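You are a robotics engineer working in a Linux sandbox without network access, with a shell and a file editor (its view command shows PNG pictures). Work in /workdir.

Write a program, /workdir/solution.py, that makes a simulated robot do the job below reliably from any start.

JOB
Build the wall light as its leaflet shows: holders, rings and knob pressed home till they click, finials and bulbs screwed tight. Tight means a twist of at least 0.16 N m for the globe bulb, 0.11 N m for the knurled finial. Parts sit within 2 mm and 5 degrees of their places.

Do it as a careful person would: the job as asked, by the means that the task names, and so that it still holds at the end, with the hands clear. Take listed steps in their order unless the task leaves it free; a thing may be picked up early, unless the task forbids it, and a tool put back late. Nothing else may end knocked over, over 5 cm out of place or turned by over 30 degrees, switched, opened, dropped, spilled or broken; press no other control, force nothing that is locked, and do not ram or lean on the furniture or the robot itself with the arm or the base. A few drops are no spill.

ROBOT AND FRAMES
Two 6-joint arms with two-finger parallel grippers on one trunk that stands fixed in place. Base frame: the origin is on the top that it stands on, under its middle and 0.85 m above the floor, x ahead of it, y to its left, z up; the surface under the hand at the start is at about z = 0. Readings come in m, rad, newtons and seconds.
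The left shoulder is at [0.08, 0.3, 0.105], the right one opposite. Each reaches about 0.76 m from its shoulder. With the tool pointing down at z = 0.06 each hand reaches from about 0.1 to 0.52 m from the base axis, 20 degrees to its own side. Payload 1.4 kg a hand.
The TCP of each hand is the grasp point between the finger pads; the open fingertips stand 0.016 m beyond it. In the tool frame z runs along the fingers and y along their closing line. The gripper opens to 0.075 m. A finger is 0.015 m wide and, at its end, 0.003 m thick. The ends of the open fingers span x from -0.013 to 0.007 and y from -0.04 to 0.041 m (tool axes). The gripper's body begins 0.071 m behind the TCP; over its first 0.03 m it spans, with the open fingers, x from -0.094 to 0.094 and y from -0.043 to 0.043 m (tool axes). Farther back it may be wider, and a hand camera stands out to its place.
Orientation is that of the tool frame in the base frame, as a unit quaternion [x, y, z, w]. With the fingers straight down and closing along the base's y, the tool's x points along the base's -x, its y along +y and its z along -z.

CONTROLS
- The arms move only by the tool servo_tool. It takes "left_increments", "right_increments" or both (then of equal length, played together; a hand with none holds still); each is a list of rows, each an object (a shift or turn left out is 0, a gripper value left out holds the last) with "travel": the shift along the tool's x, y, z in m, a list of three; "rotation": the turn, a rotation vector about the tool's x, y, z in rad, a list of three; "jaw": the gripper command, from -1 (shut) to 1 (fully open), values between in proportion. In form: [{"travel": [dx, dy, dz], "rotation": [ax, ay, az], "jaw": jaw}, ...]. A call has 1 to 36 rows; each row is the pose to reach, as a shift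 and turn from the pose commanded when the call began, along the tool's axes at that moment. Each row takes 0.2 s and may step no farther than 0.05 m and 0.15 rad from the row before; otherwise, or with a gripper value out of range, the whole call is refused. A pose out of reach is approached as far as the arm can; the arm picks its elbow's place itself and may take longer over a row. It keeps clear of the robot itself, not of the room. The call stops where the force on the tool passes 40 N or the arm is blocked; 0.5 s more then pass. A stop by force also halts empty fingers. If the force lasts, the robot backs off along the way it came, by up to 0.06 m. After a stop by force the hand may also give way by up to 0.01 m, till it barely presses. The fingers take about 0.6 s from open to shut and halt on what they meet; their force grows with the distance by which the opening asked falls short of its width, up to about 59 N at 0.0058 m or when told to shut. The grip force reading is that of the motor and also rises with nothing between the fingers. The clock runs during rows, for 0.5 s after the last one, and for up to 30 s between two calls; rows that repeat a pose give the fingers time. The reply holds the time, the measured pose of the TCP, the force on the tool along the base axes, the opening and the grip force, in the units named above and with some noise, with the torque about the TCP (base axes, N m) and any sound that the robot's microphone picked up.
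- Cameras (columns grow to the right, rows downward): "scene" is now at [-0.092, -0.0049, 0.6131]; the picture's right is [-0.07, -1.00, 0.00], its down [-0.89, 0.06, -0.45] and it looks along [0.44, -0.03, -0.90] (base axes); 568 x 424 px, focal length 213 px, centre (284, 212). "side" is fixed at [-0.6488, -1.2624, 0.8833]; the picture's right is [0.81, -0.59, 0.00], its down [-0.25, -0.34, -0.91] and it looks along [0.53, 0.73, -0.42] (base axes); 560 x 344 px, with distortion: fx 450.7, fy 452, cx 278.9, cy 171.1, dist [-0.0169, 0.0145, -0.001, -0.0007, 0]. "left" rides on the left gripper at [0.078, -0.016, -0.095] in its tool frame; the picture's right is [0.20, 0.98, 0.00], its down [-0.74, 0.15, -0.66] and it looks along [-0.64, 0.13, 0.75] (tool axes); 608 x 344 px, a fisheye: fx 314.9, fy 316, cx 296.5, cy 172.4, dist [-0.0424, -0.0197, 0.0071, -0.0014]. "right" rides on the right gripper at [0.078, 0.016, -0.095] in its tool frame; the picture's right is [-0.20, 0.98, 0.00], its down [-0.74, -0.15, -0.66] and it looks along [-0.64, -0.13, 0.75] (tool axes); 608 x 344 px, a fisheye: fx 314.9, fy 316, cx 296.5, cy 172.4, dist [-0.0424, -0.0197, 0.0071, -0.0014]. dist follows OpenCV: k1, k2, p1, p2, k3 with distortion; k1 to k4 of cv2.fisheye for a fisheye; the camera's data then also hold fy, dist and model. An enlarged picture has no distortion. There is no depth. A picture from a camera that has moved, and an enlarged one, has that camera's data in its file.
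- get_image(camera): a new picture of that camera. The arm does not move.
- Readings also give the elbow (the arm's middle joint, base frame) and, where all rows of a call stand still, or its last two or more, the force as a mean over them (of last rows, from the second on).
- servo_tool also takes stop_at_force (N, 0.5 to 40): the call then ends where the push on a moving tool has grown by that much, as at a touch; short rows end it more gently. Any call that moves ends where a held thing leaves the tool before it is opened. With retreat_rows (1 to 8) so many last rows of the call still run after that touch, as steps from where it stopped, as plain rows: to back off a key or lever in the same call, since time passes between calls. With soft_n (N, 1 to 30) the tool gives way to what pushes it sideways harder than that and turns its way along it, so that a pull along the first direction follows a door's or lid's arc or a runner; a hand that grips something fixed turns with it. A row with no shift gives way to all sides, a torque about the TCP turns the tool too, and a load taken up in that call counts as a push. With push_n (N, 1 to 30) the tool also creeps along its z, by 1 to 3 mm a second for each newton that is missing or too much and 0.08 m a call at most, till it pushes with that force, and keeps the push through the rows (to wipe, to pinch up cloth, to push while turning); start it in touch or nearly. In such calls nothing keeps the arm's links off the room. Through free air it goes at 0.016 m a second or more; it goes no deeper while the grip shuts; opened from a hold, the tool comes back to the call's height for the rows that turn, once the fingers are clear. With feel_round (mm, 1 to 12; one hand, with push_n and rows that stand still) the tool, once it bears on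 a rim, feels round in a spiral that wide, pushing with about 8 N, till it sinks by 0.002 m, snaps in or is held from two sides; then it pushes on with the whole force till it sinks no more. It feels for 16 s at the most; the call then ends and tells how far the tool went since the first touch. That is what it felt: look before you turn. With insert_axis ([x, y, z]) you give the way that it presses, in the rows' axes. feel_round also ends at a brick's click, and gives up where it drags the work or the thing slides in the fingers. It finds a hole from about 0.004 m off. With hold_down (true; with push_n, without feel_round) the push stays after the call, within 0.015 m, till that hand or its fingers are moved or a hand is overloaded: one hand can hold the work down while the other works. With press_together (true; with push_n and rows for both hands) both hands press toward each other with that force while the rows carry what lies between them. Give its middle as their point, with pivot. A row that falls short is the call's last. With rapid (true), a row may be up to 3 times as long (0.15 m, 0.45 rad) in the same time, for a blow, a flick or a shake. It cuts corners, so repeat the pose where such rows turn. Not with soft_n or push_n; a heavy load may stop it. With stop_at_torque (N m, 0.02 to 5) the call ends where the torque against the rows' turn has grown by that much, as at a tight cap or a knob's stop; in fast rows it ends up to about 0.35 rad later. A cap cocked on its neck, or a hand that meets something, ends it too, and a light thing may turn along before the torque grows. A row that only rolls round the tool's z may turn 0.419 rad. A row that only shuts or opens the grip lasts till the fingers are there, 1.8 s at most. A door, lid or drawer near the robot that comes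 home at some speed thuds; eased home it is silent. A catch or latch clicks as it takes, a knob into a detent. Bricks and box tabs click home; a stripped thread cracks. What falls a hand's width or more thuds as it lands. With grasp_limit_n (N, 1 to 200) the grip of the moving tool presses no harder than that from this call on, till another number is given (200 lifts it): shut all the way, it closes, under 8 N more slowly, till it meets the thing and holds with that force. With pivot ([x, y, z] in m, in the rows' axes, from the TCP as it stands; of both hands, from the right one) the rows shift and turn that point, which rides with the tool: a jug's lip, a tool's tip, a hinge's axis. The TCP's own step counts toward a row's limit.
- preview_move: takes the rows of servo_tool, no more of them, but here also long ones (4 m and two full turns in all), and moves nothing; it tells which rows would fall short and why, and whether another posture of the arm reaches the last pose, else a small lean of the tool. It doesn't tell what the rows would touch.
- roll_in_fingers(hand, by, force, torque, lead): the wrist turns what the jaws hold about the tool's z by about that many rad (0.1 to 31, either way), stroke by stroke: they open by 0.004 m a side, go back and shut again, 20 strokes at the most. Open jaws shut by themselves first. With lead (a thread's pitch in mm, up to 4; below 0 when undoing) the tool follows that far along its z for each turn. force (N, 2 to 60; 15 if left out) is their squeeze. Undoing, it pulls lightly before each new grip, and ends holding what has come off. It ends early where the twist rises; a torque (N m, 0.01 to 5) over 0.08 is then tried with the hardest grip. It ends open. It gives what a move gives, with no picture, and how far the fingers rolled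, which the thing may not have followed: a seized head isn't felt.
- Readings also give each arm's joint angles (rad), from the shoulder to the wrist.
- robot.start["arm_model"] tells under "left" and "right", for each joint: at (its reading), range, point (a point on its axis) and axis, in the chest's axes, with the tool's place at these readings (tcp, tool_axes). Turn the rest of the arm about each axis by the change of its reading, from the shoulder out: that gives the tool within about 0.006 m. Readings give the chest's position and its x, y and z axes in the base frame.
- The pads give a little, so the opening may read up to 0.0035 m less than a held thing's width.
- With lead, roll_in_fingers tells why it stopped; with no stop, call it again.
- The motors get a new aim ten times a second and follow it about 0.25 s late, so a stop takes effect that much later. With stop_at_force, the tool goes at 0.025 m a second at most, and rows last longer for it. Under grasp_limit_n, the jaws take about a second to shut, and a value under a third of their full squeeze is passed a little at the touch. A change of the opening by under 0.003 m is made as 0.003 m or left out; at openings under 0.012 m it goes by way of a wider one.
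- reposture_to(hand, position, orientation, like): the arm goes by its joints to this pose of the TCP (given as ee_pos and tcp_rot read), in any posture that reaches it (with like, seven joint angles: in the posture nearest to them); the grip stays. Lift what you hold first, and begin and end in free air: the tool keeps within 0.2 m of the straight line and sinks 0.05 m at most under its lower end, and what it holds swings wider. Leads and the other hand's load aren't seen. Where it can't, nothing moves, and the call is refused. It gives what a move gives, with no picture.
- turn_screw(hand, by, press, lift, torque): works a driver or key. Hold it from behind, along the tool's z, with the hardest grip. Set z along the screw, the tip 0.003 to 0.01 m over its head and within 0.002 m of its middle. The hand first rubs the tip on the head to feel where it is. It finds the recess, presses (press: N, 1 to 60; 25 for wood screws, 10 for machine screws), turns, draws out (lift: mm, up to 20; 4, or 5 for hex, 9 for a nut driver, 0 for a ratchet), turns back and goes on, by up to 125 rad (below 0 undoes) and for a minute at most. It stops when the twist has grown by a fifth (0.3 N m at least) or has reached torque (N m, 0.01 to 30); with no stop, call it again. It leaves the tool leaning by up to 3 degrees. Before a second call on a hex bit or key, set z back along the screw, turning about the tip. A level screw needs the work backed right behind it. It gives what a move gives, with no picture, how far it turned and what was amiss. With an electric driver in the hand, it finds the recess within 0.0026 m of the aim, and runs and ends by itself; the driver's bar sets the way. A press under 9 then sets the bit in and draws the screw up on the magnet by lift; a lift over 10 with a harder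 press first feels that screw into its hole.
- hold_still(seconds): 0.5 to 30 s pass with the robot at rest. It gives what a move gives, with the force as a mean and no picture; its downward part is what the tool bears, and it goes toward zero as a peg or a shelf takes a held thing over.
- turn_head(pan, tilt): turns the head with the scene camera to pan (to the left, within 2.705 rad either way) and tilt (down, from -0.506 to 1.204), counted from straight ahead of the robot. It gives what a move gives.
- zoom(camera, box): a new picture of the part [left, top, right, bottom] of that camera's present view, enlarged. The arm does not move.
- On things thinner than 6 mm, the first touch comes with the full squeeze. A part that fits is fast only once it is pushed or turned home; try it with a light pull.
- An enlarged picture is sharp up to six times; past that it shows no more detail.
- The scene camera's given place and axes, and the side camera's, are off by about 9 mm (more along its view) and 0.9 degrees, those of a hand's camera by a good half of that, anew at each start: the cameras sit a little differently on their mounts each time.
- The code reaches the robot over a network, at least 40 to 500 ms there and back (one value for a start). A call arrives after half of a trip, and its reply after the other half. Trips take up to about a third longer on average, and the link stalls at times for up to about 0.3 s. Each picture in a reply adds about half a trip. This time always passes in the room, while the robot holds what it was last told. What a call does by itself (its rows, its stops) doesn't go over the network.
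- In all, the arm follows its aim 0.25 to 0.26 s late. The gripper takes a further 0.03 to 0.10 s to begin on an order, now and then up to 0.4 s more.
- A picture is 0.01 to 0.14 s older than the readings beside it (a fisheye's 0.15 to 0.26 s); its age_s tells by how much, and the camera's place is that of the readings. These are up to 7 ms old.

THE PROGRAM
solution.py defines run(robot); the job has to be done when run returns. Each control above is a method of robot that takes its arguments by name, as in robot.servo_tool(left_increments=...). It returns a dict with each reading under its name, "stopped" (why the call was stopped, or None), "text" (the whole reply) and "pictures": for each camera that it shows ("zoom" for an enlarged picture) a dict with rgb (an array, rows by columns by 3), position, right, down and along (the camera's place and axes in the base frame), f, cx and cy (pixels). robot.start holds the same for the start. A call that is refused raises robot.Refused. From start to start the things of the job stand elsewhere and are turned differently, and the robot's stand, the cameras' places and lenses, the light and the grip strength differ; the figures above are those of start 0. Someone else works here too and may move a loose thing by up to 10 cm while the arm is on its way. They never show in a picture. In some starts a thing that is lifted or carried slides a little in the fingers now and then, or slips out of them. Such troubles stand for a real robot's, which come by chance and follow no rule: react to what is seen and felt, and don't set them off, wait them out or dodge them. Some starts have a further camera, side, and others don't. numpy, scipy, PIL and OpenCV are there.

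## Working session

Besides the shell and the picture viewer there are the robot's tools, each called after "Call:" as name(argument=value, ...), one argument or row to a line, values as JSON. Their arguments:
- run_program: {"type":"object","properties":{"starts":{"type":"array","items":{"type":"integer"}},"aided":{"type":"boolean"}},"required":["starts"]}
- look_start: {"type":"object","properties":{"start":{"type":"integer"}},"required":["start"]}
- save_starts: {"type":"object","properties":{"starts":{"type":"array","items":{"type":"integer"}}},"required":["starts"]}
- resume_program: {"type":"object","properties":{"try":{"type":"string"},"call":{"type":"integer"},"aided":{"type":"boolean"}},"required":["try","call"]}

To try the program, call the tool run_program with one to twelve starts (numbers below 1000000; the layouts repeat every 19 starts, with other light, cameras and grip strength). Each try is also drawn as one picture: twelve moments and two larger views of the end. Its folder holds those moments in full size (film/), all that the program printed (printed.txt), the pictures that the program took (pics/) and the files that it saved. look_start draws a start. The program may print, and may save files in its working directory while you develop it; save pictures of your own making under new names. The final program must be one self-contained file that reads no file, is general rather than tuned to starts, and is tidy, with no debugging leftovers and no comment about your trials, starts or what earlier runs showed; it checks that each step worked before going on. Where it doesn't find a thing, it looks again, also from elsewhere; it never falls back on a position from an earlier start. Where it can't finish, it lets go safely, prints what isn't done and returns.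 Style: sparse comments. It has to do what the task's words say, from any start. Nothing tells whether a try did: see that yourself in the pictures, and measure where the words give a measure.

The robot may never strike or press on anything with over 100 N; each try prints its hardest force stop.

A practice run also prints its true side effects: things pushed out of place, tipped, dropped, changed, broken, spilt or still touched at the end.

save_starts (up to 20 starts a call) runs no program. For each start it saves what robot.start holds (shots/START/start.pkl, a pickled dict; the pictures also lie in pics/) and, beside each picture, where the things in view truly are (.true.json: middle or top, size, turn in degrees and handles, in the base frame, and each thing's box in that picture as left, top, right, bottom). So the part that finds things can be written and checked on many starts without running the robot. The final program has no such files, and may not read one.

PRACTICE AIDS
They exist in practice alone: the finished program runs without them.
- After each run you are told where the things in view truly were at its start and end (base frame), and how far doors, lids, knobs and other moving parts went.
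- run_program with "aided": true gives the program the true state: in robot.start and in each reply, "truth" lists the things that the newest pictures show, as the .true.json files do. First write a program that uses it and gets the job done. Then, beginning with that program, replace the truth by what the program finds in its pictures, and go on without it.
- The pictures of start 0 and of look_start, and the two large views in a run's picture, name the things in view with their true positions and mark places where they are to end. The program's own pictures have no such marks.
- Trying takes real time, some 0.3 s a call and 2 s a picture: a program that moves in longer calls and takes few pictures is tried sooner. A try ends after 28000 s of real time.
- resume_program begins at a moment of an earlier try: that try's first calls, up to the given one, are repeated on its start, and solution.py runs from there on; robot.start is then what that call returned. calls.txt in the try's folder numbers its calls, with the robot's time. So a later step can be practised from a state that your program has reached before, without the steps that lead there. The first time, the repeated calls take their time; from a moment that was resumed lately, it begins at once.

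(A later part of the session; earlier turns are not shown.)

```bash
cd /workdir; cat src/a_geom.py src/b_vision.py
```

```text
"""Builds the three-lamp wall light of the leaflet with a two-armed robot."""
import copy
import math
import cv2
import numpy as np
from scipy.spatial.transform import Rotation

EX, EY, EZ = np.eye(3)
RAD = math.pi / 180


# ---------------------------------------------------------------- geometry

def vec(*v):
    return np.array(v, float)


def norm(v):
    return math.sqrt(float(np.dot(v, v)))


def unit(v):
    return np.asarray(v, float) / (norm(v) + 1e-12)


def cross(a, b):
    return np.array([a[1] * b[2] - a[2] * b[1], a[2] * b[0] - a[0] * b[2], a[0] * b[1] - a[1] * b[0]])


def rot(v):
    return cv2.Rodrigues(np.asarray(v, float))[0]


def rotvec(R):
    return Rotation.from_matrix(R[:3, :3]).as_rotvec()


def pose(R=None, p=None):
    T = np.eye(4)
    if R is not None:
        T[:3, :3] = R
    if p is not None:
        T[:3, 3] = p
    return T


def shift(x=0.0, y=0.0, z=0.0):
    return pose(p=(x, y, z))


def spin(angle):
    return pose(rot(EZ * angle))


def inv(T):
    return pose(T[:3, :3].T, -T[:3, :3].T @ T[:3, 3])


def apply(T, points):
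    return np.asarray(points) @ T[:3, :3].T + T[:3, 3]


def twist(v):
    return pose(rot(v[3:]), v[:3])


def untwist(T):
    return np.r_[T[:3, 3], rotvec(T)]


def rot_of(A, B):
    """The turn from A to B, in A's axes."""
    return cv2.Rodrigues(A[:3, :3].T @ B[:3, :3])[0].ravel()


def adjoint(T):
    """Takes a twist in the frame T to the frame that T is given in."""
    R = T[:3, :3]
    return np.block([[R, np.cross(T[:3, 3], R.T).T], [np.zeros((3, 3)), R]])


def between(a, b):
    """The shortest rotation that takes direction a to direction b."""
    axis = cross(a, b)
    return rot(unit(axis) * math.atan2(norm(axis), np.dot(a, b)))


def angle_of(a, b):
    return math.atan2(norm(cross(a, b)), np.dot(a, b))


def wrap(angle, period=2 * math.pi):
    return (angle + period / 2) % period - period / 2


def heading(angle):
    return vec(math.cos(angle), math.sin(angle), 0)


def along_axis(axis, p):
    """A frame at p whose z is the given axis."""
    axis = unit(axis)
    x = unit(cross(EY if abs(axis[1]) < 0.9 else EX, axis))
    return pose(np.c_[x, cross(axis, x), axis], p)


def blend(A, B, s):
    return pose(A[:3, :3] @ rot(s * rotvec(A[:3, :3].T @ B[:3, :3])), A[:3, 3] + s * (B[:3, 3] - A[:3, 3]))


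# -------------------------------------------------------------- kinematics

class Chain:
    """One arm: waist, three pitch joints, a sideways wrist joint and the roll."""
    UPPER, FORE, FORE_RISE, WRIST, TOOL, CRANK, OFFSET = 0.264, 0.245, 0.06, 0.074, 0.1663, 0.044, 0.02

    def __init__(self, model, chest):
        used = [0, 1, 3, 4, 5, 6]
        self.base = vec(*model['point'][0][:2], model['point'][1][2]) + chest
        self.side = -model['axis'][0][2]
        self.low, self.high = np.array(model['range'])[used].T
        self.used = used

    def frames(self, q):
        """Shoulder, elbow, the two wrist points and the tool's pose."""
        out, lateral = heading(-self.side * q[0]), heading(math.pi / 2 - self.side * q[0])
        link = lambda a: out * math.sin(a) + EZ * math.cos(a)
        shoulder = self.base + out * self.OFFSET
        elbow = shoulder + self.UPPER * link(q[1])
        wrist = elbow + self.FORE * link(q[1] + q[2]) + self.FORE_RISE * link(q[1] + q[2] - math.pi / 2)
        pitch = q[1] + q[2] + q[3]
        centre = wrist + self.WRIST * link(pitch)
        swing, roll = self.side * (q[4] - math.pi / 2), -self.side * q[5]
        z = link(pitch) * math.cos(swing) + lateral * math.sin(swing)
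        x0 = link(pitch + math.pi / 2)
        x = x0 * math.cos(roll) + cross(z, x0) * math.sin(roll)
        return shoulder, elbow, wrist, centre, pose(np.c_[x, cross(z, x), z], centre + self.TOOL * z + self.CRANK * x)

    def fk(self, q):
        return self.frames(q)[4]

    def ik(self, T):
        x, z = T[:3, 0], T[:3, 2]
        w = T[:3, 3] - self.TOOL * z - self.CRANK * x - self.base
        azimuth = math.atan2(w[1], w[0])
        out, lateral = heading(azimuth), heading(azimuth + math.pi / 2)
        swing = math.asin(max(-1, min(1, z @ lateral)))
        pitch = math.atan2(z @ out, z[2]) % (2 * math.pi)
        r = math.hypot(w[0], w[1]) - self.OFFSET - self.WRIST * math.sin(pitch)
        h = w[2] - self.WRIST * math.cos(pitch)
        fore, reach = math.hypot(self.FORE, self.FORE_RISE), math.hypot(r, h)
        c = (reach ** 2 - self.UPPER ** 2 - fore ** 2) / (2 * self.UPPER * fore)
        if abs(c) > 1:
            return None
        bend = math.acos(c)
        q1 = math.atan2(r, h) - math.atan2(fore * math.sin(bend), self.UPPER + fore * c)
        q2 = bend + math.atan2(self.FORE_RISE, self.FORE)
        x0 = out * math.cos(pitch) - EZ * math.sin(pitch)
        roll = math.atan2(x @ cross(z, x0), x @ x0)
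        return vec(-self.side * azimuth, q1, q2, pitch - q1 - q2, self.side * swing + math.pi / 2, -self.side * roll)

    def axes(self, q):
        """A point on each joint's axis, the axes, and the tool's pose."""
        shoulder, elbow, wrist, centre, T = self.frames(q)
        lateral = heading(math.pi / 2 - self.side * q[0])
        axes = [-self.side * EZ, lateral, lateral, lateral, self.side * cross(centre - wrist, lateral) / self.WRIST,
                -self.side * T[:3, 2]]
        return np.array([self.base, shoulder, elbow, wrist, centre, centre]), np.array(axes), T

    def jacobian(self, q):
        """Shift of the TCP and turn of the tool, in the base's axes, for each joint."""
        points, axes, T = self.axes(q)
        return np.c_[np.cross(axes, T[:3, 3] - points), axes].T

    def weight(self, q):
        """Roughly the torque of gravity on each joint."""
        points, axes, T = self.axes(q)
        centres = np.r_[(points[1:4] + points[2:5]) / 2, [apply(T, (-0.044, 0, -0.11))]]
        loads = vec(1.2, 1.0, 0.75, 0.8) * 9.8
        moments = [loads[j:] @ (centres[j:] - points[j + 1]) for j in range(4)]
        return vec(0, *(m[0] * a[1] - m[1] * a[0] for m, a in zip(moments, axes[1:])), 0)

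    def margin(self, q):
        return -1.0 if q is None else min((q - self.low).min(), (self.high - q).min())


def tool_pose(p, yaw, lean=0.0):
    """Fingers down, the camera looking along yaw; lean tips the fingers that way."""
    return pose(rot(EZ * yaw) @ rot(EY * (math.pi - lean)), p)


# ------------------------------------------------------------------ vision

GREY, BLUE, GREEN, RED = vec(.33, .34, .33), vec(0, 0, 1), vec(0, 1, 0), vec(1, 0, 0)
WARM, ORANGE, ANY = vec(.6, .4, -1), vec(1, -.4, -.6), vec(0, 0, 0)
WOOD = vec(205, 166, 108)


def camera_pose(picture):
    u, _, v = np.linalg.svd(np.c_[picture['right'], picture['down'], picture['along']])
    return pose(u @ v, picture['position'])


class View:
    """A pinhole picture; T is the best guess of the camera's pose."""

    def __init__(self, picture):
        self.rgb = picture['rgb']
        self.f, self.centre = picture['f'], vec(picture['cx'] - 0.5, picture['cy'] - 0.5)
        self.T = self.told = camera_pose(picture)
        self.size = vec(self.rgb.shape[1], self.rgb.shape[0])
        self.blocked = np.zeros(self.rgb.shape[:2], np.uint8)
        self.layers, self.cov, self.wood = {}, np.zeros((6, 6)), WOOD

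    def reduced(self, k):
        small = copy.copy(self)
        small.size, small.f, small.centre, small.layers = self.size // k, self.f / k, (self.centre + 0.5) / k - 0.5, {}
        w, h = small.size.astype(int)
        small.rgb = cv2.resize(self.rgb[:h * k, :w * k], (w, h), interpolation=cv2.INTER_AREA)
        small.blocked = self.blocked[k // 2::k, k // 2::k][:h, :w].copy()
        return small

    def wood_colour(self):
        """The colour of the bench top as this camera shows it."""
        uv = self.project([(x, y, 0) for x in np.arange(0.02, 0.44, 0.008) for y in np.arange(-0.5, 0.7, 0.008)])
        colours = sample(self.rgb, uv[self.usable(uv)][None])[0].astype(float)
        t = np.log(colours + 8)
        colours = colours[(t[:, 1] - t[:, 2] > 0.25) & (t[:, 0] - t[:, 1] > 0.06) & (t[:, 1] > 4.5)]
        return np.median(colours[colours[:, 1] >= np.median(colours[:, 1])], 0) if len(colours) > 100 else None

    def tint(self, name):
        """Which pixels have this colour, judged against the wood."""
        if name not in self.layers:
            rgb = cv2.GaussianBlur(self.rgb.astype(np.float32), (0, 0), 0.9) * (WOOD / self.wood).astype(np.float32)
            t = np.log(rgb + 8) - np.log(WOOD + 8).astype(np.float32)
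            red, yellow, light = t[..., 0] - t[..., 1], t[..., 1] - t[..., 2], t[..., 1]
            shade = np.minimum(light, 0)
            redder, yellower = red + 0.3 * shade, yellow + 0.4 * shade
            green = (red < -0.29) & (yellow > -0.37) & (yellow < 0.1) & (light > -1.3)
            self.layers.update(
                green=green, white=(yellow < -0.18) & (red > -0.29) & (light > -0.4),
                black=(light < -1.05) | ((light < -0.3) & (yellow < -0.27) & (red > -0.29)),
                brass=((yellower > 0.17) & (redder < 0.16)) | ((yellow > 0.12) & (red < -0.08)),
                amber=(redder > 0.07) & (yellower > 0.03) & (light > -0.9),
                wood=(abs(redder + 0.02) < 0.11) & (yellower < 0.17) & (yellower > -0.2) & (light > -0.9))
        return self.layers[name]

    def doubt(self, T, spread):
        """The twists by which a thing at T may seem off: its own spread and the camera's."""
        A = adjoint(inv(T))
        return np.linalg.cholesky(A @ self.cov @ A.T + spread @ spread.T + 1e-12 * np.eye(6))

    def tone(self, blur=0.8):
        if blur not in self.layers:
            self.layers[blur] = cv2.GaussianBlur(np.log(self.rgb.astype(np.float32) + 25), (0, 0), blur)
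        return self.layers[blur]

    def response(self, cue, slack):
        """For 16 directions: is there an edge of this cue within slack pixels? At half size."""
        key = tuple(cue), slack
        if key not in self.layers:
            gx, gy = (cv2.Sobel(self.tone(), cv2.CV_32F, *d, scale=0.25) for d in ((1, 0), (0, 1)))
            if cue.any():
                gx, gy = gx @ cue.astype(np.float32), gy @ cue.astype(np.float32)
            else:
                k = (gx * gx + gy * gy).argmax(2)[..., None]
                gx, gy = np.take_along_axis(gx, k, 2)[..., 0], np.take_along_axis(gy, k, 2)[..., 0]
            size, way = cv2.cartToPolar(gx, gy)
            size = np.clip((size - 0.04) / 0.16, 0, 1) * (self.blocked == 0)
            disc = cv2.getStructuringElement(cv2.MORPH_ELLIPSE, (2 * slack + 1,) * 2)
            maps = []
            for k in range(16):
                agree = np.cos(way - np.float32(k * math.pi / 8))
                m = (255 * size * np.clip(((agree if cue.any() else abs(agree)) - 0.85) / 0.1, 0, 1)).astype(np.uint8)
                maps.append(cv2.blur(cv2.dilate(m, disc), (slack | 1,) * 2)[::2, ::2])
            self.layers[key] = np.array(maps)
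        return self.layers[key]

    def pixels(self, points):
        points = np.asarray(points)
        return self.f * points[..., :2] / np.maximum(points[..., 2:], 1e-4) + self.centre

    def project(self, points):
        return self.pixels(apply(inv(self.T), points))

    def rays(self, uv):
        xy = (np.asarray(uv, float) - self.centre) / self.f
        return np.concatenate([xy, np.ones(xy.shape[:-1] + (1,))], -1)

    def on_level(self, uv, z):
        d = self.rays(uv) @ self.T[:3, :3].T
        return self.T[:3, 3] + d * ((z - self.T[2, 3]) / d[..., 2:])

    def usable(self, uv, border=3):
        ok = ((uv >= border) & (uv < self.size - 1 - border)).all(-1)
        ij = np.where(ok[..., None], uv, 0).astype(int)
        return ok & (self.blocked[ij[..., 1], ij[..., 0]] == 0)


def sample(image, uv):
    uv = np.asarray(uv, np.float32)
    return cv2.remap(image, uv[..., 0], uv[..., 1], cv2.INTER_LINEAR, borderMode=cv2.BORDER_REPLICATE)


class Shape:
    """Edges to look for and the solids that may hide them. An edge's cue is the colour mix that rises inwards."""

    def __init__(self):
        self.fixed, self.turned, self.solids = [], [], []

    def edge(self, points, tangents, inward, cue, front=0.0, back=0.0):
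        """It is seen where the normal front faces the eye or the normal back does, but not both."""
        self.fixed.append((points, *(np.broadcast_to(v, points.shape) for v in (tangents, inward, cue, front, back))))
        return self

    def line(self, a, b, inward, cue, step=0.002, front=0.0, back=0.0):
        a, b = vec(*a), vec(*b)
        n = max(2, int(norm(b - a) / step))
        return self.edge(a + np.outer((np.arange(n) + 0.5) / n, b - a), unit(b - a), inward, cue, front, back)

    def oblong(self, half_x, half_y, z, cue, y=0.0, trim=0.002, between=None):
        """With between, it is a silhouette: the crease of two faces whose normals rise by these angles."""
        for out, along, a, b, step in ((EY, EX, half_y, half_x, 0.003), (EX, EY, half_x, half_y, 0.0015)):
            for s in (-1, 1):
                middle, half = vec(0, y, z) + s * a * out, (b - trim) * along
                faces = [s * out * math.cos(e) + EZ * math.sin(e) for e in between or ()]
                self.line(middle - half, middle + half, -unit(sum(faces)) if faces else -s * out, cue, step, *faces)
        return self

    def circle(self, r, z, cue, at=(0, 0), n=48, side=0, face=0, faces=None):
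        """With side it counts only on the near (1) or far half, with face only when seen from above (1) or below."""
        a = np.linspace(0, 2 * math.pi, n, endpoint=False)
        out = np.c_[np.cos(a), np.sin(a), 0 * a]
        normals = [nr * out + nz * EZ for nr, nz in faces or [(side, face)]]
        return self.edge(vec(*at, z) + r * out, np.c_[-out[:, 1], out[:, 0], 0 * a], -sum(normals) if faces else -out,
                         cue, *normals)

    def outline(self, profile, cue, at=(0, 0), step=0.0014):
        """The silhouette of a round body with the given (radius, height) profile, from the bottom up."""
        profile = np.array(profile, float)
        normals = [unit((dz, -dr)) for dr, dz in np.diff(profile, axis=0)]
        for (r, z), a, b in zip(profile[1:-1], normals, normals[1:]):
            if a[0] * b[1] - a[1] * b[0] > 0:
                self.circle(r, z, cue, at, max(12, int(2 * math.pi * r / step)), faces=(a, b))
        self.turned.append((profile, cue, vec(*at, 0), step))
        return self

    def block(self, low, high):
        self.solids.append(('block', vec(*low), vec(*high)))
        return self

    def tube(self, inner, outer, low, high, at=(0, 0)):
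        self.solids.append(('tube', vec(*at), inner, outer, low, high))
        return self

    def ball(self, r, z, at=(0, 0)):
        self.solids.append(('ball', vec(*at, z), r))
        return self

    def add(self, other, x=0.0, y=0.0, z=0.0, edges=True):
        d = vec(x, y, z)
        if edges:
            self.fixed += [(g[0] + d,) + g[1:] for g in other.fixed]
            self.turned += [(profile + (0, z), c, at + (x, y, 0), step) for profile, c, at, step in other.turned]
        for s in other.solids:
            self.solids.append((s[0], s[1] + d, s[2] + d) if s[0] == 'block' else (s[0], s[1] + d, s[2])
                               if s[0] == 'ball' else (s[0], s[1] + d[:2], s[2], s[3], s[4] + z, s[5] + z))
        return self

    def hides(self, points, eye):
        rays = eye - points
        length = np.linalg.norm(rays, axis=1)
        rays = rays / length[:, None] + 1e-9
        hidden = np.zeros(len(points), bool)
        slack = 0.0003

        def slab(low, high, axis):
            a, b = (low + slack - points[:, axis]) / rays[:, axis], (high - slack - points[:, axis]) / rays[:, axis]
            return np.minimum(a, b), np.maximum(a, b)

        def within(centre, r):
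            o, d = points[:, :len(centre)] - centre, rays[:, :len(centre)]
            a, b = (d * d).sum(1), (o * d).sum(1)
            disc = b * b - a * ((o * o).sum(1) - r * r)
            root = np.sqrt(np.maximum(disc, 0))
            return np.where(disc > 0, (-b - root) / a, 9), np.where(disc > 0, (-b + root) / a, -9)

        for s in self.solids:
            if s[0] == 'block':
                spans = [slab(s[1][k], s[2][k], k) for k in range(3)]
            elif s[0] == 'ball':
                spans = [within(s[1], s[2] - slack)]
            else:
                spans = [slab(s[4], s[5], 2), within(s[1], s[3] - slack)]
            first = np.max([a for a, _ in spans] + [0 * length], 0)
            last = np.min([b for _, b in spans] + [length], 0)
            hit = last > first
            if s[0] == 'tube' and s[2] > 0:
                a, b = within(s[1], s[2] + slack)
                hit &= (first < a) | (last > b)
            hidden |= hit
        return hidden

    def edges(self, eye):
        """Points, tangents, inward directions and cues of the edges seen from eye."""
        groups = list(self.fixed)
        for profile, cue, at, step in self.turned:
            e = eye - at
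            far, bearing = math.hypot(e[0], e[1]) + 1e-9, math.atan2(e[1], e[0])
            for (r0, z0), (r1, z1) in zip(profile[:-1], profile[1:]):
                span = math.hypot(r1 - r0, z1 - z0)
                nr, nz = (z1 - z0) / span, (r0 - r1) / span
                c = (nr * r0 - nz * (e[2] - z0)) / (nr * far + 1e-12)
                if abs(c) >= 0.995:
                    continue
                n = max(1, round(span / step))
                s = (np.arange(n)[:, None] + 0.5) / n
                for a in (bearing + math.acos(c), bearing - math.acos(c)):
                    out = heading(a)
                    groups.append((at + out * (r0 + s * (r1 - r0)) + EZ * (z0 + s * (z1 - z0)),
                                   np.tile(unit(out * (r1 - r0) + EZ * (z1 - z0)), (n, 1)),
                                   np.tile(-out * nr - EZ * nz, (n, 1)), np.tile(cue, (n, 1)), *np.zeros((2, n, 3))))
        points, tangents, inward, cues, front, back = (np.concatenate(g) for g in zip(*groups))
        seen = np.flatnonzero((((eye - points) * front).sum(1) >= 0) != (((eye - points) * back).sum(1) > 0))
        seen = seen[~self.hides(points[seen], eye)]
        return points[seen], tangents[seen], inward[seen], cues[seen]


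class Trace:
    """The visible edges of a shape in a picture; C is the shape's pose in the camera's frame."""

    def __init__(self, view, shape, C, cover=None, clip=True):
        eye = inv(C)[:3, 3]
        points, tangents, inward, cues = shape.edges(eye)
        inside = apply(C, points)
        uv = view.pixels(inside)
        keep = inside[:, 2] > 0.02
        if clip:
            keep &= view.usable(uv)
        for other, D in cover or ():
            keep &= ~other.hides(apply(inv(D), inside), inv(D)[:3, 3])
        t = view.pixels(apply(C, points + 1e-4 * tangents)) - uv
        normal = np.c_[-t[:, 1], t[:, 0]] / (np.linalg.norm(t, axis=1)[:, None] + 1e-12)
        normal *= np.where(((view.pixels(apply(C, points + 1e-4 * inward)) - uv) * normal).sum(1) < 0, -1, 1)[:, None]
        self.view, self.total = view, len(points)
        self.points, self.uv, self.normal, self.cues = points[keep], uv[keep], normal[keep], cues[keep]

    def search(self, reach):
        """Offsets along the normals to the likeliest edges, and their contrast."""
        steps = np.arange(-math.ceil(reach) - 2, math.ceil(reach) + 3, 1.0)
        along = np.c_[self.normal[:, 1], -self.normal[:, 0]]
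        grid = self.uv[:, None] + steps[None, :, None] * self.normal[:, None]
        tone = self.view.tone()
        rows = sum(sample(tone, grid + k * along[:, None]) for k in (-1.2, 0, 1.2)) / 3
        rise = rows[:, 2:] - rows[:, :-2]
        free = ~self.cues.any(1)
        g = np.where(free[:, None], 0.6 * np.linalg.norm(rise, axis=2), np.einsum('nsc,nc->ns', rise, self.cues))
        g = g * self.view.usable(grid[:, 1:-1], 0)
        peak = (g[:, 1:-1] >= g[:, :-2]) & (g[:, 1:-1] > g[:, 2:])
        score = np.sqrt(np.clip(g[:, 1:-1], 0, 0.4)) * peak * np.exp(-0.5 * (steps[2:-2] / reach) ** 2)
        k, i = score.argmax(1), np.arange(len(g))
        a, b, c = g[i, k], g[i, k + 1], g[i, k + 2]
        offset = steps[k + 2] + np.clip(0.5 * (a - c) / np.minimum(a - 2 * b + c, -1e-6), -1, 1)
        return offset, np.where(score[i, k] > 0, b, 0)

    def slopes(self, C):
        """How the edges move along their normals as the shape shifts and turns in its own frame."""
        p = apply(C, self.points)
        n = self.view.f / p[:, 2:] * np.c_[self.normal, -(self.normal * p[:, :2]).sum(1) / p[:, 2]] @ C[:3, :3]
        return np.c_[n, np.cross(self.points, n)]


def seek(view, shape, C, spread, cover=None, tries=3000, best=4):
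    """The likeliest poses near C; spread's columns are the twists by which C may be off."""
    trace = Trace(view, shape, C, cover, clip=False)
    if len(trace.points) < 8:
        return []
    rng = np.random.default_rng(len(trace.points))
    pick = rng.permutation(len(trace.points))[:260]
    points, cues = trace.points[pick].astype(np.float32), trace.cues[pick]
    ways = np.round(np.arctan2(trace.normal[pick, 1], trace.normal[pick, 0]) / (math.pi / 8)).astype(int) % 16
    kinds, kind = np.unique(cues, axis=0, return_inverse=True)
    moves = np.sqrt(np.median(((trace.slopes(C) @ spread) ** 2).sum(1)))

    def score(twists, slack):
        R = (C[:3, :3] @ Rotation.from_rotvec(twists[:, 3:]).as_matrix()).astype(np.float32)
        uv = view.pixels(points @ R.transpose(0, 2, 1) + apply(C, twists[:, :3]).astype(np.float32)[:, None])
        seen = view.usable(uv)
        ij = (np.where(seen[..., None], uv + 1, 0) / 2).astype(int)
        maps = np.array([view.response(c, slack) for c in kinds])
        hits = maps[kind.ravel(), ways, ij[..., 1], ij[..., 0]] / 255
        return np.where(seen, hits, 0.25).mean(1)

    z = rng.normal(size=(tries, spread.shape[1]))
    z[0] = 0
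    scale = 1.0
    for count in (40, 20, 10, best):
        slack = min((2, 4, 8), key=lambda s: abs(s - 0.3 * moves * scale))
        value = score(z @ spread.T, slack) - 0.003 * (z * z).sum(1)
        kept = []
        for i in np.argsort(-value)[:600]:
            if not kept or ((z[kept] - z[i]) ** 2).sum(1).min() > 0.1:
                kept.append(i)
                if len(kept) == count:
                    break
        leaders = z[kept]
        scale *= 0.42
        z = np.r_[leaders, np.repeat(leaders, tries // (2 * len(kept)), 0)]
        z[len(kept):] += scale * rng.normal(size=z[len(kept):].shape)
    return [C @ twist(spread @ v) for v in leaders]


class Fit:
    """A shape's pose C in the camera's frame, drawn to the picture's edges but held near a guess."""

    def __init__(self, view, shape, C, guess, spread, cover=None, reaches=(7, 5, 3, 2, 2)):
        self.view, self.C, self.quality, self.count, self.info = view, C, 0.0, 0, np.zeros((6, 6))
        stiffness = np.linalg.inv(spread @ spread.T + 1e-13 * np.eye(6))
        for reach in reaches:
            trace = Trace(view, shape, self.C, cover)
            if len(trace.points) < 12:
                self.quality = 0.0
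                return
            offset, contrast = trace.search(reach)
            J, away, step = trace.slopes(self.C), untwist(inv(guess) @ self.C), np.zeros(6)
            sure = np.clip((contrast - 0.03) / 0.1, 0, 1) * 2 / reach
            for _ in range(4):
                weight = sure / (1 + ((offset - J @ step) / (0.3 * reach)) ** 2) ** 2
                self.info = J.T @ (J * weight[:, None])
                step = np.linalg.solve(self.info + stiffness, J.T @ (weight * offset) - stiffness @ away)
            self.C = self.C @ twist(step)
            good = (abs(offset - J @ step) < 1.2) & (contrast > 0.05)
            self.quality, self.count = good.sum() / max(len(good), 0.35 * trace.total), int(good.sum())
        self.T = view.T @ self.C


def find(view, shape, T, spread, cover=None, tries=3000, best=4):
    """The best fit of a shape thought to be at T, or None."""
    C, spread = inv(view.T) @ T, view.doubt(T, spread)
    fits = [Fit(view, shape, D, C, spread, cover) for D in seek(view, shape, C, spread, cover, tries, best) + [C]]
    fit = max(fits, key=lambda f: f.quality)
    return fit if fit.quality > 0 else None
```

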